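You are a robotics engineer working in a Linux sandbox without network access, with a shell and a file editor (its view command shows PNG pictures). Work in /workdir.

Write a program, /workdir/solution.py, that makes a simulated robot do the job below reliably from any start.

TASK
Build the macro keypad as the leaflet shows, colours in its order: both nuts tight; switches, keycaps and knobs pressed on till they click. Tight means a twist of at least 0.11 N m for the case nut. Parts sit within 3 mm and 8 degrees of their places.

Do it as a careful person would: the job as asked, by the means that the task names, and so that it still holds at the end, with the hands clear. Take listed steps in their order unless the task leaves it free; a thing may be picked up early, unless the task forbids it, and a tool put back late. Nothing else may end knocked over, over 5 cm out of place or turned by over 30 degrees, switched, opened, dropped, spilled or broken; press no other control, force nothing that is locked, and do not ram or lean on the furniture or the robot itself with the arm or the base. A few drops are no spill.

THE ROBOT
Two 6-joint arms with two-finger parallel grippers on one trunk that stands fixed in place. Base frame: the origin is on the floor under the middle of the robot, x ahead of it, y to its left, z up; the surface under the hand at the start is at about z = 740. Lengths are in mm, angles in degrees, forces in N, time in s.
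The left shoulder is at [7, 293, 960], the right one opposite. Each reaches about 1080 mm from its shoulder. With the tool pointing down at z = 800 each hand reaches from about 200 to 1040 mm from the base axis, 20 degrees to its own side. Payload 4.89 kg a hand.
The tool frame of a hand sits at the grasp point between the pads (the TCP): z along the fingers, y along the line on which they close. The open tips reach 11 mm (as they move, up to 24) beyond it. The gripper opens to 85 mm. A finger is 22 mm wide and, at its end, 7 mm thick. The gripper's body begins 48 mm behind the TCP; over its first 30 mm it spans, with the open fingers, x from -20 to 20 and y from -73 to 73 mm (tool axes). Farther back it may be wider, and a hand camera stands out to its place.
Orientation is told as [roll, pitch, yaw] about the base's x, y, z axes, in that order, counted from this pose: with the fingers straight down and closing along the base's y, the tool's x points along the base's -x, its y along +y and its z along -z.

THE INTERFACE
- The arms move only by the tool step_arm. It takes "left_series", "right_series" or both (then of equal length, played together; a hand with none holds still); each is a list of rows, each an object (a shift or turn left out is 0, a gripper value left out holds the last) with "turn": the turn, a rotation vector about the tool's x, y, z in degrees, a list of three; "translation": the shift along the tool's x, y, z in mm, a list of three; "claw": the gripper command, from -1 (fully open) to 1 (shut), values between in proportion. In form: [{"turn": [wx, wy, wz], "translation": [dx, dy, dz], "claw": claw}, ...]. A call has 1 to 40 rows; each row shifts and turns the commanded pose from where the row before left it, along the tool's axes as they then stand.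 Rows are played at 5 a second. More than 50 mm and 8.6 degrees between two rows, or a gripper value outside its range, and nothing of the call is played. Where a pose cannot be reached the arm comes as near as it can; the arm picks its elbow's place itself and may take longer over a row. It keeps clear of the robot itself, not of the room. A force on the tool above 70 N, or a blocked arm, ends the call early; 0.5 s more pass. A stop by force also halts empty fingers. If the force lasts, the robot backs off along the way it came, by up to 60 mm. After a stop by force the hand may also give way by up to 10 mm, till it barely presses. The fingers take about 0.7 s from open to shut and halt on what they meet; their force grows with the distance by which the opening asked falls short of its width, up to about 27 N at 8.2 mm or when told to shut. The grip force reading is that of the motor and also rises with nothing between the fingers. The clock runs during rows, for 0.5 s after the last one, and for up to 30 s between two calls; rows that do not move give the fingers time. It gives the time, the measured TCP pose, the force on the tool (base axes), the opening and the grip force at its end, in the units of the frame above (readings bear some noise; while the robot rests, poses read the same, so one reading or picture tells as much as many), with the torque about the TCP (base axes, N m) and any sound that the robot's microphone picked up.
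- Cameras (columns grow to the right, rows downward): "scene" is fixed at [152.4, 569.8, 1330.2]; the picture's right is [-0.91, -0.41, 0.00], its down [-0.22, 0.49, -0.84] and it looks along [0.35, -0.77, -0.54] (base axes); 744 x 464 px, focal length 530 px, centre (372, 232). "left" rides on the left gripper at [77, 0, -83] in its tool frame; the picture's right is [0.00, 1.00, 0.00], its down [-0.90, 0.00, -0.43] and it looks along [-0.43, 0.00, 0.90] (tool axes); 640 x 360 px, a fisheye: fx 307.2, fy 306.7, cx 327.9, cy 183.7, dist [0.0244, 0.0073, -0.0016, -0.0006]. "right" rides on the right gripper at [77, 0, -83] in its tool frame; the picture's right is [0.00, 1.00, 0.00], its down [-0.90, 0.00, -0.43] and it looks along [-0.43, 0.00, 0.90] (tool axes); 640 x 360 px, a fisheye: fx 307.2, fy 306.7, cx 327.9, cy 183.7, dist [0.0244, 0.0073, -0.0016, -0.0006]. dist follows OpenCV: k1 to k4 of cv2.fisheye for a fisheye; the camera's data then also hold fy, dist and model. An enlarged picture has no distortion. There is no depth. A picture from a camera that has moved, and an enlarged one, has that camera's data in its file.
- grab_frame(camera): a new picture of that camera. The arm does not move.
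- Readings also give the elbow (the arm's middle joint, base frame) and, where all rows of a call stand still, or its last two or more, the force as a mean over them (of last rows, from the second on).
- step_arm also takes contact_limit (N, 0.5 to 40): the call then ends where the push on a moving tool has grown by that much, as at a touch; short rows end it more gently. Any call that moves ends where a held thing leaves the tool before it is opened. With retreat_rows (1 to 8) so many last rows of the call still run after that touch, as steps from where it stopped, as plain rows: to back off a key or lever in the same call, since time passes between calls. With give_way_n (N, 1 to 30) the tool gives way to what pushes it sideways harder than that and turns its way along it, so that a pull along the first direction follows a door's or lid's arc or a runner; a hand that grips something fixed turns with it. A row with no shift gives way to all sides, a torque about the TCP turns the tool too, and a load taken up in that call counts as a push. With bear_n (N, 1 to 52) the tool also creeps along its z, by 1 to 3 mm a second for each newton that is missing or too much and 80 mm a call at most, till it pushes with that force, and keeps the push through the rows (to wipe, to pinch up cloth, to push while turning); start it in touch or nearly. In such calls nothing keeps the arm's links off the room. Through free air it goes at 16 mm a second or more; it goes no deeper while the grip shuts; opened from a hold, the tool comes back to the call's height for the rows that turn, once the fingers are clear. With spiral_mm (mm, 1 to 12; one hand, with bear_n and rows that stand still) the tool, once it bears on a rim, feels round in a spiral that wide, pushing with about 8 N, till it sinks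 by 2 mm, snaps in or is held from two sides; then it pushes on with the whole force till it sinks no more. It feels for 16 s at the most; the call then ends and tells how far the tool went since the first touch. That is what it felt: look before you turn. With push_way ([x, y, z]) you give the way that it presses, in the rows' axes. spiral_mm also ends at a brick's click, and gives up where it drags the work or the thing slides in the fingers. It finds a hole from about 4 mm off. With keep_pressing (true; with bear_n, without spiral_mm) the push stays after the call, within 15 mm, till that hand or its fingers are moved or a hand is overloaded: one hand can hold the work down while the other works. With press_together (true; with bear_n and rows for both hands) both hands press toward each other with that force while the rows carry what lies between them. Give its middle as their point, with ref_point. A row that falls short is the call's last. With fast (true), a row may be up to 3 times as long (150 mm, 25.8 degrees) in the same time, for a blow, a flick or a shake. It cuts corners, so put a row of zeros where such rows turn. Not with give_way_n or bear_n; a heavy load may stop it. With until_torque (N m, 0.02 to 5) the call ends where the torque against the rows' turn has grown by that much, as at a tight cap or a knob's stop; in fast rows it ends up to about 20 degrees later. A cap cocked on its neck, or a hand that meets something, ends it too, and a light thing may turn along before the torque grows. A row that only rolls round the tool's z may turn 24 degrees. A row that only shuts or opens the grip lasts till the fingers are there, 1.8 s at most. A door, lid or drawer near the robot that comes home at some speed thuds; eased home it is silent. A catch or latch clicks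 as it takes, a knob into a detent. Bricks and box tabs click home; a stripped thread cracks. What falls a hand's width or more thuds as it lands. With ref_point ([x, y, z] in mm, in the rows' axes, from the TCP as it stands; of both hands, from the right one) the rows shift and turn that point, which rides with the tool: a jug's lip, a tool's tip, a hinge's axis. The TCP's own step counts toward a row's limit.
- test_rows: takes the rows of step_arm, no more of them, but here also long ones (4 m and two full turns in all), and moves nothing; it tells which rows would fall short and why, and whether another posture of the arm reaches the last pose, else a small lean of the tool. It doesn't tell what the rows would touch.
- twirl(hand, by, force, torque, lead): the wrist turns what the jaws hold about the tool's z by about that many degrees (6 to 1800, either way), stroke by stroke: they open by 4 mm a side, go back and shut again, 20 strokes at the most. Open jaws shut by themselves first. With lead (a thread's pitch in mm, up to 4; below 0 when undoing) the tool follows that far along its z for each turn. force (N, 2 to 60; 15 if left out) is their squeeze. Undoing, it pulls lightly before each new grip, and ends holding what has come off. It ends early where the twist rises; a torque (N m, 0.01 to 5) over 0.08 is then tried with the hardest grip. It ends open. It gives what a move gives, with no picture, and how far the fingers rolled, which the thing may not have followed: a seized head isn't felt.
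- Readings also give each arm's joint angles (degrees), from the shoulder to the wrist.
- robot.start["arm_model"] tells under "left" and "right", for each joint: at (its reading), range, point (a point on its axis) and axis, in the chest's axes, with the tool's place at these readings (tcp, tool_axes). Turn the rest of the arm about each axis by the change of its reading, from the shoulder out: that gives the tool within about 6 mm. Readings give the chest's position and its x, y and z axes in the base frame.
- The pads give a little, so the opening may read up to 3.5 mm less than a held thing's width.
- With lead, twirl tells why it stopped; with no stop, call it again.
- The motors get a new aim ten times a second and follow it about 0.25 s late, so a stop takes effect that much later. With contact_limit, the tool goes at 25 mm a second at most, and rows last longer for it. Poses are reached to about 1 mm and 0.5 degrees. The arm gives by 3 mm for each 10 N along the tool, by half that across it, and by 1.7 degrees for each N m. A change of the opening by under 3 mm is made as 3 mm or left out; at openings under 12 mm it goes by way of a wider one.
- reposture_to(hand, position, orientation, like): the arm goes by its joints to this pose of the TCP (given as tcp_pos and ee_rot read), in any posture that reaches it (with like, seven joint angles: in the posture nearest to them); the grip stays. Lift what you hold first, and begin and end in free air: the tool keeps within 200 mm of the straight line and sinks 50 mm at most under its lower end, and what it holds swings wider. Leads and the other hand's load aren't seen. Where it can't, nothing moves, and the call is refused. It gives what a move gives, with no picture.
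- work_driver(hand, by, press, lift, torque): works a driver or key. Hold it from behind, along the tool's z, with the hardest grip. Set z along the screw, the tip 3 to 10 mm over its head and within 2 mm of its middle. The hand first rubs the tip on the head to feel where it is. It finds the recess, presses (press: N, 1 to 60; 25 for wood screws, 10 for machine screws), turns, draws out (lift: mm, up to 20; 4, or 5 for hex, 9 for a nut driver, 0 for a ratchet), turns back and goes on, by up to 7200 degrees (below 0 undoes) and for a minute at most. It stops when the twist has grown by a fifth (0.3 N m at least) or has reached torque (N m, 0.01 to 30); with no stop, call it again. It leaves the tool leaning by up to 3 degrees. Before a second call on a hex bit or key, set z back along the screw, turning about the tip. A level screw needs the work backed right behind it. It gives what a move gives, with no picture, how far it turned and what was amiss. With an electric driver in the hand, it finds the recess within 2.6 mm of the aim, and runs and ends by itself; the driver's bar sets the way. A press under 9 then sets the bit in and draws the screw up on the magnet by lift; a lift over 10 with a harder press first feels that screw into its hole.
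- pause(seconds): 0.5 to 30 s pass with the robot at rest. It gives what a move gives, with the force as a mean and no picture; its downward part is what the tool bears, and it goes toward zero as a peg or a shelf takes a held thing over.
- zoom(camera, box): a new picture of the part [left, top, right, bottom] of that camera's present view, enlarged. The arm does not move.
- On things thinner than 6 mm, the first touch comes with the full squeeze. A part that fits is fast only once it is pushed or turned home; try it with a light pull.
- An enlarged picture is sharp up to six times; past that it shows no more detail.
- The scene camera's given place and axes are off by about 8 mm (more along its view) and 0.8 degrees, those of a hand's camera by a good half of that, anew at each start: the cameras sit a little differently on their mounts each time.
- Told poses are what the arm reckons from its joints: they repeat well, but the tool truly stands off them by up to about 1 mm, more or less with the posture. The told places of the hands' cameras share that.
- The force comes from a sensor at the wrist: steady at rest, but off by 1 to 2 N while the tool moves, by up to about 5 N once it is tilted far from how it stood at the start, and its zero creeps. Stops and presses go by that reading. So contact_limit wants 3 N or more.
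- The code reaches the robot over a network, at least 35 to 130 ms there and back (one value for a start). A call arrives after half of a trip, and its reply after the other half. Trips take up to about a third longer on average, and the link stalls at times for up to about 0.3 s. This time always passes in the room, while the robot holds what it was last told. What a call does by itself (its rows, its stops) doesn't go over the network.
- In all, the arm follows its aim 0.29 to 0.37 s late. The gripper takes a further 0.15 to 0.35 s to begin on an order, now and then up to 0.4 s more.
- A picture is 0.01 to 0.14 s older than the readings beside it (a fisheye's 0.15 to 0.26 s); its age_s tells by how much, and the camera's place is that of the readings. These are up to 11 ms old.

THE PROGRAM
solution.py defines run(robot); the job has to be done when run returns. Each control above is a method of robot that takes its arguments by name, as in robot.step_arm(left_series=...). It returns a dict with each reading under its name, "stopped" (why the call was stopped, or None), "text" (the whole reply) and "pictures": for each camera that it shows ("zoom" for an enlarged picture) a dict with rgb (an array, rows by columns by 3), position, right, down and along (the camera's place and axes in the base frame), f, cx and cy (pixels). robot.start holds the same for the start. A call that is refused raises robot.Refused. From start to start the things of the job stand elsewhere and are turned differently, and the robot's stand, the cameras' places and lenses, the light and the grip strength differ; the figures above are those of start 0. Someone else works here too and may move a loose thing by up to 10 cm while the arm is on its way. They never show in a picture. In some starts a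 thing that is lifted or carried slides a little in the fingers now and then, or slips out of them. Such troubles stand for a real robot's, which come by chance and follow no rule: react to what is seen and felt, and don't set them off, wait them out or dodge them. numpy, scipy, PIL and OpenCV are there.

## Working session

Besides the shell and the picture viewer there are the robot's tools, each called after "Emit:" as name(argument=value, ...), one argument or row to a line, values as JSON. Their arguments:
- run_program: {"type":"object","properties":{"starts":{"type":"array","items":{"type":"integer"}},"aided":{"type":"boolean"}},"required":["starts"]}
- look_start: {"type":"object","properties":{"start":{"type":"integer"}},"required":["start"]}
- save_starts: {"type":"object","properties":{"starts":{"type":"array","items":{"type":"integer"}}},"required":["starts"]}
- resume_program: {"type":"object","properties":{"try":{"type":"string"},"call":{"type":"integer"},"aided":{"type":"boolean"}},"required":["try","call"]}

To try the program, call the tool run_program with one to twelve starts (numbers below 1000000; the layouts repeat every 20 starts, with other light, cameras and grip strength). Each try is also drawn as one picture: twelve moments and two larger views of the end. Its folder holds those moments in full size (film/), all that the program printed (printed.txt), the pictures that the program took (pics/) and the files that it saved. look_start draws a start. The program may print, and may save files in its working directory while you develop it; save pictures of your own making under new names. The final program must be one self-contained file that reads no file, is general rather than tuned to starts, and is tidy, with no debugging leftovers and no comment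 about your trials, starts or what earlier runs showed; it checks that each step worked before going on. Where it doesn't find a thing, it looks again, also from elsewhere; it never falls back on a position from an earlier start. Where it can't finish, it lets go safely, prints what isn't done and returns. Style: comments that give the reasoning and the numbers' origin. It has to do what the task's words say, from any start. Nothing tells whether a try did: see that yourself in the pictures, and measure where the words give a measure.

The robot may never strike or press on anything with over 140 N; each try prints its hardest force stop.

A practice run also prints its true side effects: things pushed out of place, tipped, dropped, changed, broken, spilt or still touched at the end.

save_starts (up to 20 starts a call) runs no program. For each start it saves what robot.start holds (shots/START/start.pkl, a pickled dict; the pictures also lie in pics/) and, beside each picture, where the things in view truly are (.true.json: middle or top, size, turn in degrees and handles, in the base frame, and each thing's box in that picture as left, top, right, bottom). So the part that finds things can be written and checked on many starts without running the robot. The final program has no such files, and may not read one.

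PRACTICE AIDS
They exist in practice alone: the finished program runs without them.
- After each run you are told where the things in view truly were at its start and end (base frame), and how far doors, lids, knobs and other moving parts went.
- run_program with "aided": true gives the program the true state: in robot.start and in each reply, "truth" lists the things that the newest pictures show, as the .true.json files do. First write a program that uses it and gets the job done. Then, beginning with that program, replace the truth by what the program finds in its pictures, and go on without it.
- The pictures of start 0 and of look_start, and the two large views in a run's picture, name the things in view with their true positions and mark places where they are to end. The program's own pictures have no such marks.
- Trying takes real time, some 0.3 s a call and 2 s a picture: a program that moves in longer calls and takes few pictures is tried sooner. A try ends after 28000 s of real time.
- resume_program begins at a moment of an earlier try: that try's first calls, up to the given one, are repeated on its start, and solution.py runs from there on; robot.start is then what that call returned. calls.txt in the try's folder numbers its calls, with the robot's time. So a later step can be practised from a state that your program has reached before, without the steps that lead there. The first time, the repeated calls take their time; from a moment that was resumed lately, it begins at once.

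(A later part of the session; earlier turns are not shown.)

```bash
cd /workdir; cat src/10_geometry.py src/20_vision.py
```

```text
# ---------------------------------------------------------------------------------------------
# Geometry. Lengths in mm, angles in degrees.
# ---------------------------------------------------------------------------------------------

X, Y, Z = np.eye(3)
DOWN = np.diag([-1.0, 1.0, -1.0])  # the tool's axes at roll = pitch = yaw = 0


def unit(v):
    return v / (np.linalg.norm(v, axis=-1, keepdims=True) + 1e-12)


def turn(vector):
    """Rotation matrix of a rotation vector in degrees."""
    return Rotation.from_rotvec(vector, degrees=True).as_matrix()


def turn_vector(matrix):
    return Rotation.from_matrix(matrix).as_rotvec(degrees=True)


def angle(a, b):
    return float(np.degrees(np.arctan2(np.linalg.norm(np.cross(a, b)), a @ b)))


def turn_onto(a, b):
    """The shortest rotation that takes direction a to direction b."""
    return turn(unit(np.cross(a, b)) * angle(a, b))


def wrap(degrees, period=360):
    return (degrees + period / 2) % period - period / 2


def cheapest(options, extra):
    """Of (cost, option) pairs the cheapest, once extra(option) is added to each, and its cost."""
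    best, least = None, np.inf
    for cost, option in sorted(options, key=lambda pair: pair[0]):
        if cost >= least:
            break
        cost += extra(option)
        if cost < least:
            best, least = option, cost
    return best, least


class Pose:
    """A frame: its origin p, and its axes as the columns of R."""

    def __init__(self, p=(0, 0, 0), R=np.eye(3)):
        self.p, self.R = np.array(p, float), np.array(R, float)

    def __call__(self, points):
        return np.asarray(points, float) @ self.R.T + self.p

    def __mul__(self, other):
        return Pose(self(other.p), self.R @ other.R)

    def inverse(self):
        return Pose(-self.R.T @ self.p, self.R.T)

    def shifted(self, by):
        return Pose(self.p + by, self.R)

    def back(self, by):
        """Drawn back along its own z."""
        return self.shifted(-by * self.R[:, 2])

    def turned(self, rotation, about):
        return Pose(about + rotation @ (self.p - about), rotation @ self.R)

    @property
    def tilt(self):
        return angle(self.R[:, 2], Z)

    @property
    def yaw(self):
        return float(np.degrees(np.arctan2(self.R[1, 0] - self.R[0, 1], self.R[0, 0] + self.R[1, 1])))


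def rectangle(a, b, z, radius=0.05, at=(0, 0), corner_points=4):
    """Level outline with half sizes a and b and rounded corners."""
    quarter = np.repeat(np.arange(4), corner_points)
    t = np.radians(90 * quarter + np.tile(np.linspace(0, 90, corner_points), 4))
    x = (a - radius) * np.array([1, -1, -1, 1])[quarter] + radius * np.cos(t)
    y = (b - radius) * np.array([1, 1, -1, -1])[quarter] + radius * np.sin(t)
    return np.c_[at[0] + x, at[1] + y, np.full(len(t), z)]


def box(x, y, z):
    """All points with these coordinates."""
    return np.array(list(itertools.product(x, y, z)), float)


def circle(radius, z, at=(0, 0)):
    t = np.radians(np.arange(0, 360, 15))
    return np.c_[at[0] + radius * np.cos(t), at[1] + radius * np.sin(t), np.full(len(t), z)]


def block(a, b, bottom, top, bevel, radius=None, at=(0, 0)):
    radius = radius or bevel
    inner = max(radius - bevel, 0.05)
    return [rectangle(a - bevel, b - bevel, bottom, inner, at), rectangle(a, b, bottom + bevel, radius, at),
            rectangle(a, b, top - bevel, radius, at), rectangle(a - bevel, b - bevel, top, inner, at)]


def rod(radius, bottom, top, at=(0, 0), bevel=0.0):
    return [circle(radius, bottom, at), circle(radius, top - bevel, at), circle(radius - bevel, top, at)]


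def along(loop, step):
    """Evenly spaced points on a closed line, and the line's direction at each."""
    legs = np.roll(loop, -1, 0) - loop
    lengths = np.linalg.norm(legs, axis=1)
    ends = np.r_[0, np.cumsum(lengths)]
    count = max(8, int(ends[-1] / step))
    at = (np.arange(count) + 0.5) * ends[-1] / count
    k = np.searchsorted(ends, at) - 1
    return loop[k] + legs[k] * ((at - ends[k]) / lengths[k])[:, None], unit(legs[k])


class Shape:
    """A thing's form: convex solids, and marks (closed lines such as the rims of holes).

    The solids give the outlines. They also block fingers and sight, unless `walls` are given
    for that, as for a hollow thing.
    """

    def __init__(self, solids, marks=(), step=1.0, walls=None):
        self.step = step  # spacing of the points that are compared with a picture
        self.marks = list(marks)
        self.mark_points = [along(loop, step) for loop in marks]
        self.solids = [np.vstack(solid) for solid in solids]
        self.walls = [np.vstack(wall) for wall in walls or solids]
        self.faces = [np.unique(ConvexHull(wall).equations.round(3), axis=0) for wall in self.walls]
        self.points = np.vstack(self.solids)
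        self.middle = (self.points.min(0) + self.points.max(0)) / 2
        self.radius = np.linalg.norm(self.points - self.middle, axis=1).max()

    def cloud(self):
        """Points all over the surface: 3 mm apart on a small wall, 7 mm on a large one."""
        points = []
        for wall in self.walls:
            spacing = 3 if np.ptp(wall, axis=0).max() < 45 else 7
            lines = np.vstack([np.linspace(a, b, 2 + int(np.linalg.norm(b - a) / spacing))
                               for face in wall[ConvexHull(wall).simplices] for a, b in zip(face, np.roll(face, 1, 0))])
            lines = np.vstack([wall, lines])
            points.append(lines[np.unique(np.round(lines / spacing), axis=0, return_index=True)[1]])
        return np.vstack(points)

    def distance(self, pose, points, limit):
        """From the nearest of the points to the surface, up to a limit; negative inside."""
        points = pose.inverse()(points[np.linalg.norm(points - pose(self.middle), axis=1) < self.radius + abs(limit)])
        for wall, f in zip(self.walls, self.faces) if len(points) else ():
            near = points[((points > wall.min(0) - limit) & (points < wall.max(0) + limit)).all(1)]
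            limit = (near @ f[:, :3].T + f[:, 3]).max(1).min(initial=limit)
        return limit

    def hides(self, points, eye, grow=-0.15):
        """Which points can't be seen from the eye. Shrunk a little, it doesn't hide its own skin."""
        rays = unit(eye - points)
        hidden = np.zeros(len(points), bool)
        for wall, f in zip(self.walls, self.faces):
            middle = wall.mean(0)
            near = (np.linalg.norm(np.cross(middle - points, rays), axis=1)
                    < np.linalg.norm(wall - middle, axis=1).max() + 2) & ~hidden
            height = points[near] @ f[:, :3].T + f[:, 3] - grow
            slope = rays[near] @ f[:, :3].T
            cross = -height / np.where(np.abs(slope) < 1e-9, 1e-9, slope)
            enter = np.maximum(np.where(slope < 0, cross, 0).max(1), 0)
            hidden[near] = np.where(slope >= 0, cross, 1e9).min(1) - enter > 0.4
        return hidden

    def edges(self, pose, view):
        """Points on the outlines and marks that the shape turns to the view, and their directions."""
        lines = list(self.mark_points)
        for solid in self.solids:
            outline = cv2.convexHull(view.project(pose(solid)).astype(np.float32), returnPoints=False)
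            lines.append(along(solid[outline[:, 0]], self.step))
        points, directions = (np.vstack(column) for column in zip(*lines))
        seen = ~self.hides(points, pose.inverse()(view.camera.p))
        return pose(points[seen]), directions[seen] @ pose.R.T

    def resting(self, R, middle, floor):
        """The pose with these axes, its middle over the given point and its foot on the floor."""
        p = np.r_[middle[:2], 0] - R @ self.middle
        p[2] = floor - (self.points @ R[2]).min()
        return Pose(p, R)


# ---------------------------------------------------------------------------------------------
# Vision. A thing is found by laying its known edges over the edges in the pictures: `scan`
# tries all places and turns coarsely, `refine` then fits the pose to a fraction of a pixel.
# ---------------------------------------------------------------------------------------------

def sample(image, uv):
    return cv2.remap(image, uv[..., 0].astype(np.float32), uv[..., 1].astype(np.float32),
                     cv2.INTER_LINEAR, borderMode=cv2.BORDER_REPLICATE)


class View:
    """A pinhole picture with its camera's pose, and the (shape, pose) pairs that block its sight."""

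    def __init__(self, rgb, f, centre, camera, blockers=()):
        self.rgb, self.f, self.centre, self.camera = rgb, f, np.array(centre, float), camera
        self.blockers = list(blockers)
        self.tones = {}

    def project(self, points):
        q = (points - self.camera.p) @ self.camera.R
        return self.centre + self.f * q[..., :2] / np.maximum(q[..., 2:], 1)

    def ground(self, uv, z):
        """Where the rays through these pixels reach height z."""
        rays = np.insert((np.asarray(uv, float) - self.centre) / self.f, 2, 1, axis=-1) @ self.camera.R.T
        return self.camera.p + rays * (z - self.camera.p[2]) / rays[..., 2:]

    def scale(self, point):
        """Pixels per mm at a point."""
        return self.f / max(1.0, (point - self.camera.p) @ self.camera.R[:, 2])

    def shows(self, points):
        uv = self.project(points)
        seen = ((uv > 3) & (uv < np.array(self.rgb.shape[1::-1]) - 4)).all(1)
        for shape, pose in self.blockers:
            inverse = pose.inverse()
            seen[seen] = ~shape.hides(inverse(points[seen]), inverse(self.camera.p), 0.4)
        return seen

    def tone(self, blur):
        """The root of the colours, which evens out the contrast of dark and bright edges."""
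        blur = round(max(blur, 1.0) * 2) / 2
        tone = self.tones.pop(blur, None)
        if tone is None:
            tone = cv2.GaussianBlur(np.sqrt(self.rgb.astype(np.float32) + 4), (0, 0), blur)
        if len(self.tones) > 1:  # each takes 5 MB, so only the last two are kept
            del self.tones[next(iter(self.tones))]
        self.tones[blur] = tone
        return tone

    def behind(self, shape, pose):
        """The same view with one more thing that blocks it."""
        view = copy.copy(self)
        view.blockers = self.blockers + [(shape, pose)]
        return view

    def outline(self, points):
        return cv2.convexHull(np.round(np.clip(self.project(points), -1e4, 1e4)).astype(np.int32))

    def cover(self, shape, pose, grow=0.0):
        """The pixels that a shape covers, grown (or shrunk) by so many mm."""
        mask = np.zeros(self.rgb.shape[:2], np.uint8)
        for solid in shape.solids:
            cv2.fillConvexPoly(mask, self.outline(pose(solid)), 1)
        size = 2 * min(40, round(abs(grow) * self.scale(pose(shape.middle)))) + 1
        return (cv2.dilate if grow > 0 else cv2.erode)(mask, np.ones((size, size), np.uint8)) > 0

    def normals(self, points, directions):
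        uv = self.project(points)
        tangent = unit(self.project(points + 0.1 * directions) - uv)
        return uv, np.c_[tangent[:, 1], -tangent[:, 0]]


class Overhead(View):
    """Views redrawn as one picture with x to the right and y up, px pixels per mm at height z.

    A single view keeps its camera's place, so that upright sides still show as they did.
    `grain` holds each pixel's edge as strength * (cos, sin) of twice its direction.
    """

    def __init__(self, views, middle, half, z, px):
        width, height = np.round(2 * px * np.broadcast_to(half, 2)).astype(int)
        eye = views[0].camera.p if len(views) == 1 else np.r_[middle[:2], 2e4]
        centre = np.array([width, height]) / 2 + px * (eye[:2] - middle[:2]) * [1, -1]
        super().__init__(None, px * (eye[2] - z), centre, Pose(eye, np.diag([1, -1, -1])))
        self.z, self.px = z, px
        points = self.ground(np.stack(np.meshgrid(np.arange(width), np.arange(height)), -1), z)
        total, weights = np.zeros((height, width, 5), np.float32), np.zeros((height, width), np.float32)
        for view in views:
            clear = np.pad(np.ones(np.array(view.rgb.shape[:2]) - 8, np.uint8), 4)
            for shape, pose in view.blockers:
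                clear[view.cover(shape, pose, 1.5)] = 0
            uv = view.project(points)
            clear = sample(clear, uv)
            left, top, columns, rows = cv2.boundingRect(clear)
            if min(columns, rows) < 2:
                continue
            part = np.s_[top:top + rows, left:left + columns]
            tone = sample(view.tone(0.6 * view.scale(np.r_[middle[:2], z]) / px), uv[part])
            dy, dx = np.gradient(tone, axis=(0, 1))
            grain = np.stack([(dx * dx - dy * dy).sum(2), (2 * dx * dy).sum(2)], -1)
            grain /= np.linalg.norm(grain, axis=2, keepdims=True) + 0.03  # well above the noise
            weight = clear[part] * unit(view.camera.p - points[part])[..., 2] ** 30  # the steepest look wins
            total[part] += weight[..., None] * np.concatenate([tone ** 2 - 4, grain], -1)
            weights[part] += weight
        total /= weights[..., None] + 1e-30
        self.rgb, self.grain, self.clear = total[..., :3], total[..., 3:], weights > 0

    def match(self, shape, pose, reach, paint=None):
        """How well the shape fits at each shift up to `reach` mm (one figure, or x and y).

        `paint` is a picture of how well each pixel's colour suits the shape, from 0 to 1.
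        """
        uv, normal = self.normals(*shape.edges(pose, self))
        corner = np.floor(uv.min(0)).astype(int) - 4
        size = np.ceil(uv.max(0)).astype(int) + 5 - corner
        column, row = (np.round(uv).astype(int) - corner).T
        layers = self.grain if paint is None else np.dstack([self.grain, np.float32(paint)])
        pattern = np.zeros((size[1], size[0], layers.shape[2]), np.float32)
        np.add.at(pattern, (row, column, 0), (normal[:, 0] ** 2 - normal[:, 1] ** 2) / len(uv))
        np.add.at(pattern, (row, column, 1), 2 * normal[:, 0] * normal[:, 1] / len(uv))
        if paint is not None:  # the colour should be inside the outline, and a true hue not around it
            inside = cv2.fillConvexPoly(np.zeros(pattern.shape[:2]), cv2.convexHull(np.c_[column, row]), 1)
            around = cv2.dilate(inside, np.ones((7, 7))) - inside
            pattern[..., 2] = inside / inside.sum() - around / around.sum() * (shape.hue is not None)
        margin = np.round(np.broadcast_to(reach, 2) * self.px).astype(int)
        window = cv2.warpAffine(layers, np.c_[np.eye(2), margin - corner], tuple(int(n) for n in size + 2 * margin))
        return cv2.matchTemplate(window, pattern, cv2.TM_CCORR)


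def scan(shape, poses, tops, reach, paint=None):
    """Slides each of the poses over overhead pictures; gives (score, pose), the best first."""
    results = []
    for pose in poses:
        scores = np.mean([top.match(shape, pose, reach, paint) for top in tops], axis=0)
        _, score, _, where = cv2.minMaxLoc(scores)
        shift = (where - np.array(scores.shape[::-1]) // 2) * [1, -1] / tops[0].px
        results.append((score, pose.shifted(np.r_[shift, 0])))
    return sorted(results, key=lambda result: -result[0])


def peak_of(curves, index):
    """A parabola through each curve at its index: the top's offset, the height, and if it is a top."""
    a, b, c = (curves[np.arange(len(index)), index + k] for k in (-1, 0, 1))
    return np.clip((a - c) / (2 * (a - 2 * b + c) - 1e-9), -0.5, 0.5), b, (b >= a) & (b >= c)


def nearest_edges(view, points, directions, reach):
    """For each model point: how far off (mm) the picture's edge is, which way, and its strength."""
    uv, normal = view.normals(points, directions)
    px = view.scale(points.mean(0))
    span = max(2.0, reach * px)
    step = max(0.5, span / 12)
    k = np.arange(-span - step, span + 1.5 * step, step)
    profile = sample(view.tone(max(0.1 * px, span / 8)), uv[:, None] + normal[:, None] * k[:, None])
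    slope = np.linalg.norm(profile[:, 2:] - profile[:, :-2], axis=2) / (2 * step)
    peak = (slope[:, 1:-1] >= slope[:, :-2]) & (slope[:, 1:-1] > slope[:, 2:])
    merit = peak * np.sqrt(slope[:, 1:-1]) * np.exp(-(k[2:-2] / span) ** 2)
    best = np.argmax(merit, 1) + 1
    offset, height, _ = peak_of(slope, best)
    return (k[best + 1] + step * offset) / px, normal, height * px * (merit.max(1) > 0)


# How far a first guess may be off: x, y, z (mm) and turns about them (degrees).
FLAT = (10, 10, 0, 0, 0, 20)
FREE = (10, 10, 10, 20, 20, 20)


def refine(shape, pose, views, freedom=FLAT, reaches=(2, 1.2, 0.7, 0.5), axes=np.eye(3)):
    """Fits a pose to the views. Gives it with the share of the shape's edges that were met."""
    prior = np.diag(1 / (np.r_[freedom[:3], np.radians(freedom[3:])] + 1e-5) ** 2)
    moved, quality = np.zeros(6), 0.0
    for reach in reaches:
        middle, rows = pose(shape.middle), []
        for view in views:
            points, directions = shape.edges(pose, view)
            seen = view.shows(points)
            if seen.sum() < 8:
                continue
            points = points[seen]
            offset, normal, strength = nearest_edges(view, points, directions[seen], reach)
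            q = (points - view.camera.p) @ view.camera.R
            pull = np.c_[normal, -(normal * q[:, :2]).sum(1) / q[:, 2]] @ view.camera.R.T
            pull *= view.f / q[:, 2:] / view.scale(points.mean(0))
            slack = np.full(len(points), max(0.25, 0.8 / view.scale(points.mean(0))))
            rows.append(np.c_[pull @ axes, np.cross(points - middle, pull) @ axes,
                              offset, strength / (strength + 0.5), slack])
        if not rows:
            return pose, 0.0
        rows = np.vstack(rows)
        J, offset, trust, slack = rows[:, :6], rows[:, 6], rows[:, 7], rows[:, 8]
        step = np.zeros(6)
        for _ in range(5):
            # Neighbouring points err alike, so together they count as no more than 20.
            weight = trust / (1 + ((offset - J @ step) / (reach / 3)) ** 2) / slack ** 2 * min(1, 20 / len(rows))
            step = np.linalg.solve(J.T @ (weight[:, None] * J) + prior, J.T @ (weight * offset) - prior @ moved)
        moved += step
        pose = pose.turned(turn(np.degrees(axes @ step[3:])), middle).shifted(axes @ step[:3])
        quality = float(np.mean(trust * np.exp(-0.5 * ((offset - J @ step) / slack) ** 2)))
    return pose, quality
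```

```bash
cd /workdir; cat src/30_things.py src/35_finding.py
```

```text
# ---------------------------------------------------------------------------------------------
# The things of the job. Sizes were measured in enlarged pictures. Each frame has its origin
# under the middle of the thing, z up and y along its length, as it stands in the keypad.
# ---------------------------------------------------------------------------------------------

TABLE_Z = 740.2
MAT_Z = 748.2

# Places in the case's frame. The studs stand off the middle line, so board and plate are keyed.
STUDS = [(8, 108), (8, -108)]
SHAFTS = [(0, -46), (0, -77)]
KEYS = [(0, 80 - 19.05 * k) for k in range(6)]  # the usual key pitch, from the end without knobs
POCKETS = {"weight": (0, 45), "battery": (0, -45)}
POCKET_Z, BOARD_Z, PLATE_Z, RIM_Z, PLATE_TOP, STUD_TOP, SHAFT_TOP = 5.2, 15.4, 17.0, 20.3, 25.0, 33.2, 36.4

# Hues after white balance.
CAP_HUES = {"red": 3, "orange": 26, "yellow": 51, "green": 129, "blue": 221, "white": None}


class Kind(Shape):
    """A shape with what else is known of such things.

    period: the turn about z after which it is the same again (0 if it is round).
    tilts: the tilts at which it can lie still on a flat floor.
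    """

    def __init__(self, name, solids, marks=(), step=1.0, walls=None, period=360, tilts=(0,), hue=None):
        super().__init__(solids, marks, step, walls)
        self.name, self.period, self.tilts, self.hue = name, period, tilts, hue


def pin(bottom, top, at=(0, 0)):
    """A stud or a shaft: 6 mm thick, with a chamfer."""
    return [circle(3, bottom, at), circle(3, top - 2, at), circle(2.1, top, at)]


STUD_RODS = [pin(BOARD_Z, STUD_TOP, at) for at in STUDS]
PINS = Kind("pins", STUD_RODS + [pin(PLATE_TOP, SHAFT_TOP, at) for at in SHAFTS])  # all that passes the plate
SHAFT = Kind("shaft", [pin(PLATE_TOP - 1, SHAFT_TOP)], [circle(2.1, SHAFT_TOP)], step=0.5)
CASE = Kind("case", [[rectangle(27.6, 125.5, 0, 3), rectangle(30.7, 128.6, 18.6, 4.5), rectangle(29.7, 127.6, RIM_Z, 4)]]
            + STUD_RODS,
            [rectangle(22.6, 120.6, RIM_Z), rectangle(15.5, 28.5, BOARD_Z, at=POCKETS["weight"]),
             rectangle(16.5, 23.5, BOARD_Z, at=POCKETS["battery"])], step=2, hue=222,
            walls=[block(27, 125, 0, BOARD_Z - 2.5, 1)] + STUD_RODS  # a low floor, so that the pockets show
            + [[rectangle(2.5, 125.5, 0, at=(25.1 * s, 0)), rectangle(4, 128, 20.2, at=(26.6 * s, 0))] for s in (1, -1)]
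            + [[rectangle(27.6, 2.5, 0, at=(0, 123 * s)), rectangle(30, 4, 20.2, at=(0, 124.6 * s))] for s in (1, -1)])
BOARD = Kind("board", [block(22, 120, 0, 1.6, 0.1, 1.5)]
             + [rod(r, 1.6, top, at, 0.6) for at in SHAFTS for r, top in ((6, 8.6), (3, 20.6))],
             [circle(3.3, 1.6, at) for at in STUDS] + [rectangle(7, 7, 1.6, at=at) for at in KEYS],
             step=1.5, hue=136)
PLATE = Kind("plate", [block(22, 120, 0, 8, 0.5, 1.5)],
             [rectangle(21.75, 119.75, 7.85)] + [circle(3.3, 8, at) for at in STUDS] + [circle(7.1, 8, at) for at in SHAFTS]
             + [rectangle(7.05, 7.05, 8, at=at) for at in KEYS], step=1.5,
             walls=[[box((7.05 * s, 22 * s), (-120, 120), (0, 8))] for s in (1, -1)]  # the last two key holes are open
             + [[box((-8, 8), ends, (0, 8))] for ends in ((-120, -22.3), (-8.2, -3.25), (10.85, 120))])
PLATE_HOLES = Shape([rod(1, 0, 8)], PLATE.marks[1:])
WEIGHT = Kind("weight", [block(15, 28, 0, 10, 0.6)], [rectangle(14.7, 27.7, 9.8)], step=1.5, period=180, hue=44)
BATTERY = Kind("battery", [block(16, 23, 0, 10, 0.8)], [rectangle(15.6, 22.6, 9.7)], step=1.5, hue=165)
NUT = Kind("nut", [rod(6.8, 0, 6), [circle(8.5, 5.8), circle(8.9, 6.5), circle(8.9, 15.2), circle(8.2, 16)]],
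           [circle(3.35, 16), circle(3.35, 0)], period=0, tilts=(0, 90, 180))
SWITCH = Kind("switch", [[rectangle(5.9, 5.9, 0)] + [rectangle(6.9, 6.9, z, 1, corner_points=2) for z in (1, 8)],
                         block(7.8, 7.8, 8, 9, 0.2, 0.8), block(7, 7, 8.4, 14, 0.6, 1.4),
                         block(3.5, 3.5, 13.9, 14.1, 0.05), rod(2, 14, 18)], step=0.8, period=90, tilts=(0, 80, 100, 140))
SWITCH_COLOURS = [(30, 30, 30)] * 2 + [(200, 200, 200)] + [(170, 50, 50)] * 2  # of its solids
CAP = Kind("cap", [[rectangle(9, 9, 0, 1.4), rectangle(9, 9, 6, 1.6), rectangle(7, 7, 12, 1.7)]],
           [rectangle(3.3, 3.3, 0, 0.5), rectangle(9, 9, 0, 1.4), rectangle(7, 7, 12, 1.7)], period=90, tilts=(0, 90, 108, 180))
KNOB = Kind("knob", [[circle(9.7, 0), circle(9.75, 14), circle(7.5, 16.3), circle(4.5, 18.1), circle(1, 18.9)]],
            [circle(3.7, 0), circle(9.7, 0), circle(9.75, 14)], period=0, tilts=(0, 90, 180))
MAT = Kind("mat", [block(144, 329, 0, 8, 0.5, 8)], step=6, period=180)
# The leaflet leans back by 30 degrees from its foot, which lies on the frame's y axis.
LEAFLET = Kind("leaflet", [[rectangle(150, 210, 0, at=(150, 0)), rectangle(2, 210, 260, at=(152, 0))]], step=4)
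SMALL = (NUT, SWITCH, CAP, KNOB)


class Thing:
    def __init__(self, kind, pose, colour=None):
        self.kind, self.pose, self.colour = kind, pose, colour

    @property
    def middle(self):
        return self.pose(self.kind.middle)

    def __str__(self):
        return f"{self.colour} cap" if self.colour else self.kind.name


def combined(things):
    """One shape, in the frame of the first thing, for things that are put together."""
    frame = things[0].pose.inverse()
    solids, marks, walls = ([(frame * thing.pose)(points) for thing in things for points in getattr(thing.kind, part)]
                            for part in ("solids", "marks", "walls"))
    return Kind("keypad", [[solid] for solid in solids], marks, 1.5, [[wall] for wall in walls], hue=CASE.hue)


class Trouble(Exception):
    """A step didn't work; the text says what was seen or felt."""


# ---------------------------------------------------------------------------------------------
# Finding and telling apart the things in pictures.
# ---------------------------------------------------------------------------------------------

def hsv(rgb):
    """Hue in degrees, saturation from 0 to 1 and brightness of each pixel."""
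    pixels = cv2.cvtColor(np.float32(rgb).reshape(1, -1, 3), cv2.COLOR_RGB2HSV)
    return np.moveaxis(pixels.reshape(np.shape(rgb)), -1, 0)


def coloured(rgb, least):
    """Pixels with at least that saturation, but for shadows, which the warm light turns brown."""
    hue, saturation, value = hsv(rgb)
    brown = (np.abs(wrap(hue - 28)) < 25) & (saturation < 0.55) & (saturation * value < 40)
    return (saturation > least) & ~brown


def paint_of(kind, rgb):
    """How well each pixel's colour suits a kind, from 0 to 1."""
    if kind is PLATE:  # it mirrors any shade of grey, but has nearly the same edges as the green board in the blue case
        return 1 - paint_of(BOARD, rgb) - paint_of(CASE, rgb)
    if kind.hue is None:
        return None
    hue, _, value = hsv(rgb)
    match = np.exp(-(wrap(hue - kind.hue) / 22) ** 2) * coloured(rgb, 0.14)
    return np.maximum(match, value > 225) if kind is WEIGHT else match  # polished brass may glare white


def pixels_of(kind, pose, views, around=False):
    """The colours in which the views show a thing, or the ground around it."""
    colours = [np.zeros((1, 3))]
    for view in views:
        mask = view.cover(kind, pose, 7) & ~view.cover(kind, pose, 2) if around else view.cover(kind, pose, -1)
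        for shape, place in view.blockers if mask.any() else ():
            mask &= ~view.cover(shape, place)
        colours.append(view.rgb[mask])
    return np.vstack(colours)


def find_large(kind, views, middle, floor, reach, yaws=None, freedom=FLAT):
    """The best fit of a large, roughly level thing within reach of a point, and its quality."""
    long = kind.radius > 100
    z = floor + (0 if kind is LEAFLET else kind.solids[0][:, 2].max())
    top = Overhead(views, middle, np.add(reach, min(kind.radius, 130)), z, 0.4 if long else 0.7)
    ends = (0, 180) if yaws is None and long else (0,)
    if yaws is None:
        yaws = np.arange(0, 180, 2.5 if long else 6)  # steps of about 3 mm at the thing's ends
    poses = [Pose([*middle[:2], floor], turn(Z * yaw)) for yaw in yaws]
    rough = scan(kind, poses, [top], reach, paint_of(kind, top.rgb))[0][1]
    # Seen from straight above a thing has no sides, so the true views have the last word.
    views = [view for view in views if view.shows(kind.edges(rough, view)[0]).mean() > 0.15]
    tops = [Overhead([view], rough.p, kind.radius + 15, z, 0.7) for view in views]
    fits = [(rough, 0.0)]
    for end in ends if views else ():
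        poses = [rough * Pose(R=turn(Z * (end + step * 120 / kind.radius))) for step in (-1, 0, 1)]
        fits.append(refine(kind, scan(kind, poses, tops, 12)[0][1], views, freedom, (3, 2, 1.5, 1)))
    return max(fits, key=lambda fit: fit[1])


def propped_poses(kind, level):
    """Poses over a level one, for a large part that lies on something or leans on it."""
    slants = range(-42, 43, 14)
    if kind.radius > 100:  # with one end on a shaft, it rises by 8 degrees
        turns = itertools.product((0, 180), slants, (0, -4, 4))
    else:
        turns = [(0, slant, 0) for slant in slants] + [(0, 0, slant) for slant in slants if slant]
    for end, roll, pitch in turns:
        R = level.R @ turn(Z * end) @ turn(Y * roll) @ turn(X * pitch)
        for foot in range(0, 41, 8):
            yield kind.resting(R, level(kind.middle), TABLE_Z + foot)


def looks_right(kind, pose, views):
    """Whether a large part shows its colour, for other things' edges may pass for its outline."""
    inside, around = (paint_of(kind, pixels_of(kind, pose, views, around)).mean() for around in (False, True))
    if kind is PLATE:  # a sixth of it is holes
        return inside > 0.8 and refine(PLATE_HOLES, pose, views, (0.5, 0.5, 0, 0, 0, 0.2), (1,))[1] > 0.25
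    return inside - around > 0.3


def fit_large(kind, pose, views, floors):
    """How a large part lies near a pose, flat or propped up, and the quality (0 if it isn't that part)."""
    views = [view for view in views if view.shows(kind.edges(pose, view)[0]).mean() > 0.15]
    if not views:
        return pose, 0.0
    reaches = (3, 2, 1.2, 0.7, 0.5)
    fits = [refine(kind, find_large(kind, views, pose(kind.middle), floor, 15)[0], views, FLAT, reaches)
            for floor in floors]
    level = Pose(pose(kind.middle) - kind.middle, turn(Z * pose.yaw))
    tops = [Overhead([view], pose.p, kind.radius + 15, pose(kind.middle)[2], 0.7) for view in views]
    for start in [pose] + [start for _, start in scan(kind, propped_poses(kind, level), tops, 12)[:4]]:
        propped, quality = refine(kind, start, views, FREE, (5,) + reaches)
        if propped.tilt > 3 or np.abs(propped.p[2] - floors).min() > 3:  # else it lies flat, within what views can tell
            fits.append((propped, quality - 0.1))  # more freedom always fits better
    fits.sort(key=lambda fit: -fit[1])
    pose, quality = next((fit for fit in fits if looks_right(kind, fit[0], views)), (pose, 0.0))
    if kind is BATTERY:  # as in the leaflet, the longer line of its label belongs on the far side
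        line = box(np.arange(2, 8, 0.3), np.r_[-17:-11.5:0.3, 12:17.3:0.3], [10])
        ink = [sum(sample(view.tone(1), view.project(pose(line * [side, 1, 1]))[:, None])[..., 0].std() for view in views)
               for side in (1, -1)]
        pose = pose * Pose(R=turn(Z * 180 * (ink[1] > ink[0])))
    return pose, quality


def fit_keypad(shape, pose, views, near):
    """The keypad's pose near a point, and the quality. Its many parallel edges want a scan first."""
    tops = [Overhead([view], near, 90, pose.p[2] + PLATE_TOP, 2.0) for view in views]
    return max((refine(shape, start, views, FLAT, reaches) for start in (pose, scan(shape, [pose], tops, 6)[0][1])
                for reaches in ((0.7, 0.5, 0.5), (1.5, 1, 0.7, 0.5))), key=lambda fit: fit[1])


def small_spots(top):
    """Where edges close round something of about 18 mm across, the clearest first."""
    y, x = np.mgrid[-16:17, -16:17] / top.px
    r = np.hypot(x, y) + 1e-9
    ring = np.exp(-((r - 9) / 3.5) ** 2)
    ring /= ring.sum() * r ** 2
    score = (cv2.filter2D(top.grain[..., 0], -1, ring * (x * x - y * y))
             + cv2.filter2D(top.grain[..., 1], -1, ring * 2 * x * y))
    # A whole outline scores 0.4 to 0.9; one corner of something larger about 0.3.
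    rows, columns = np.nonzero((score > 0.33) & (score == cv2.dilate(score, np.ones((25, 25)))) & top.clear)
    order = np.argsort(-score[rows, columns])
    return top.ground(np.c_[columns, rows][order], top.z)


def likely_kinds(top, spot):
    """The small kinds that the colours at a spot allow, each with a bonus for its score."""
    rows, columns = np.indices(top.clear.shape)
    u, v = top.project(spot)
    distance = np.where(top.clear, np.hypot(columns - u, rows - v) / top.px, 99)
    inner, outer = distance < 6.5, (distance > 14) & (distance < 22)
    if inner.sum() < 20 or outer.sum() < 20:
        return {}
    hue, saturation, value = hsv(top.rgb)
    around = np.median(value[outer])
    vivid = (saturation > 0.3) & (value > 0.3 * around)
    darkest, middle, brightest = np.percentile(value[inner], [5, 50, 95])
    red = (vivid & (np.abs(wrap(hue)) < 14))[distance < 10].mean()
    if 0.008 < red < 0.4:  # the red stem is a small part of a switch
        return {SWITCH: 0.2}
    if middle < 0.4 * around:
        return {KNOB: 0, SWITCH: -0.2}
    if middle < 0.8 * around and darkest < 0.25 * around and vivid[inner].mean() < 0.3:  # a knob's flat end shines
        return {KNOB: -0.1, NUT: 0, SWITCH: -0.2}
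    even = 0.5 * (darkest / brightest - 0.55)  # a cap is of one shade; a nut has a bore and gleams
    if vivid[inner].mean() < 0.6:
        dull = 0.3 * (middle < 1.03 * np.percentile(value[outer], 80))  # the white cap outshines the mat
        return {CAP: even - dull, NUT: -even, SWITCH: -0.2 - even}
    return {CAP: even, NUT: -even} if 20 < np.median(hue[inner]) < 65 else {CAP: 0.1}


def colour_name(rgb):
    hue, saturation, _ = hsv(rgb)
    if saturation < 0.25:
        return "white"
    return min((name for name in CAP_HUES if name != "white"), key=lambda name: abs(wrap(hue - CAP_HUES[name])))


def cap_colour(pose, views):
    return colour_name(np.median(pixels_of(CAP, pose, views), axis=0))


def leaflet_colours(leaflet, view):
    """The caps' colours in the leaflet's picture "from above", from the end without knobs.

    It is at the sheet's lower right, with the knobs 22 mm apart and the keys 13.8 mm apart.
    """
    up, right = np.mgrid[30:61, 0:181]
    sheet = leaflet(np.stack([0.5 * up, -right, 0.866 * up], -1))
    picture = cv2.blur(sample(view.rgb, view.project(sheet)), (7, 7))
    value = picture.max(2)
    column, row = cv2.minMaxLoc(value[5:-5, 118:148] + value[5:-5, 140:170])[2]  # where both knobs are black
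    return [colour_name(picture[5 + row, round(118 + column - 91.5 + 13.8 * k)]) for k in range(6)]


def lying_poses(kind, spot, floor):
    """For each way in which a small part can lie flat: its poses, ten degrees of turn apart."""
    for tilt in kind.tilts:
        period = kind.period if tilt in (0, 180) else 360
        yield [kind.resting(turn(Z * yaw) @ turn(Y * tilt), spot, floor) for yaw in range(0, period or 1, 10)]


def leaning_poses(kind, spot, floor):
    """For each of a few slants: the poses of a small part that leans on something."""
    for tilt in (22, 45, 65, 120, 140, 160):
        yield [kind.resting(turn(Z * way) @ turn(Y * tilt) @ turn(Z * spin), spot, floor)
               for way in range(0, 360, 30) for spin in range(0, kind.period or 1, 22)]


def switch_colours_met(pose, views):
    """How well a switch's black, white and red are met, up to 1. Its edges alone are ambiguous."""
    scores = []
    for view in views:
        eye = pose.inverse()(view.camera.p)
        drawn = np.zeros(view.rgb.shape, np.uint8)
        for solid, colour in sorted(zip(SWITCH.solids, SWITCH_COLOURS), key=lambda pair: -abs(pair[0][:, 2].mean() - eye[2])):
            cv2.fillConvexPoly(drawn, view.outline(pose(solid)), colour)
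        a, b = (np.append(np.sqrt(np.float32(image[drawn[..., 0] > 0])), 0) for image in (drawn, view.rgb))
        scores.append(unit(a - a.mean()) @ unit(b - b.mean()))
    return np.mean(scores)


def knob_end_missed(pose, views):
    """How far the views speak against the end that a knob turns to them, up to 1.

    Black as it is, its bore is 3 to 10 times darker than the face around it, while the dome gleams.
    """
    doubts = []
    for view in views:
        dome = unit(pose.inverse()(view.camera.p))[2]
        rings = (pose(np.vstack([circle(r, 16 * (dome > 0)) for r in radii])) for radii in ((5.5, 7), (1.5, 2.7)))
        face, bore = (np.percentile(sample(view.rgb, view.project(ring)[:, None]).mean(2), 25) + 1 for ring in rings)
        doubts.append(dome ** 3 * np.clip(np.log(face / bore / 1.8), -1, 1))
    return max(0, np.mean(doubts))


def fit_small(kind, views, spot, floors, closely=False):
    """How a small part lies at a spot, and a score (over 1 if it is there).

    Only close views from two sides can show that it leans.
    """
    def fit(start, freedom, reaches):
        pose, quality = refine(kind, start, views, freedom, reaches)
        if kind is SWITCH:
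            quality += switch_colours_met(pose, views) - 0.7
        elif kind is KNOB:
            quality -= 0.5 * knob_end_missed(pose, views)
        return pose, scan(kind, [pose], tops, 0)[0][0] + quality

    tops = [Overhead([view], spot, 30, spot[2], 2.0 if closely else 1.5) for view in views]
    reaches = (1.5, 1, 0.7, 0.5) if closely else (1.5, 1)
    fits = [fit(scan(kind, poses, tops, 7)[0][1], FLAT, reaches)
            for floor in floors for poses in lying_poses(kind, spot, floor)]
    fits = [(pose, score - 0.06 * (pose.tilt > 1)) for pose, score in fits]  # most parts stand upright
    if closely:
        rough = [scan(kind, poses, tops, 6)[0] for poses in leaning_poses(kind, spot, min(floors))]
        for start, _ in sorted(fits, key=lambda fit: -fit[1])[:2] + [(pose, 0) for _, pose in rough]:
            pose, score = fit(start, FREE, (3, 2) + reaches)
            foot = pose(kind.points)[:, 2].min()
            floor = min(floors, key=lambda z: abs(z - foot))
            flat = min(kind.tilts, key=lambda tilt: abs(tilt - pose.tilt))
            if abs(flat - pose.tilt) < 9 and abs(foot - floor) < 3:  # within what two views can tell
                R = turn(unit(np.cross(Z, pose.R[:, 2])) * (flat - pose.tilt)) @ pose.R
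                pose = refine(kind, kind.resting(R, pose(kind.middle), floor), views, FLAT, reaches)[0]
            # More freedom always fits better, and a part rarely floats.
            fits.append((pose, score - 0.12 - min(0.2, 0.03 * max(0, abs(foot - floor) - 1.5))))
    return max(fits, key=lambda fit: fit[1])
```

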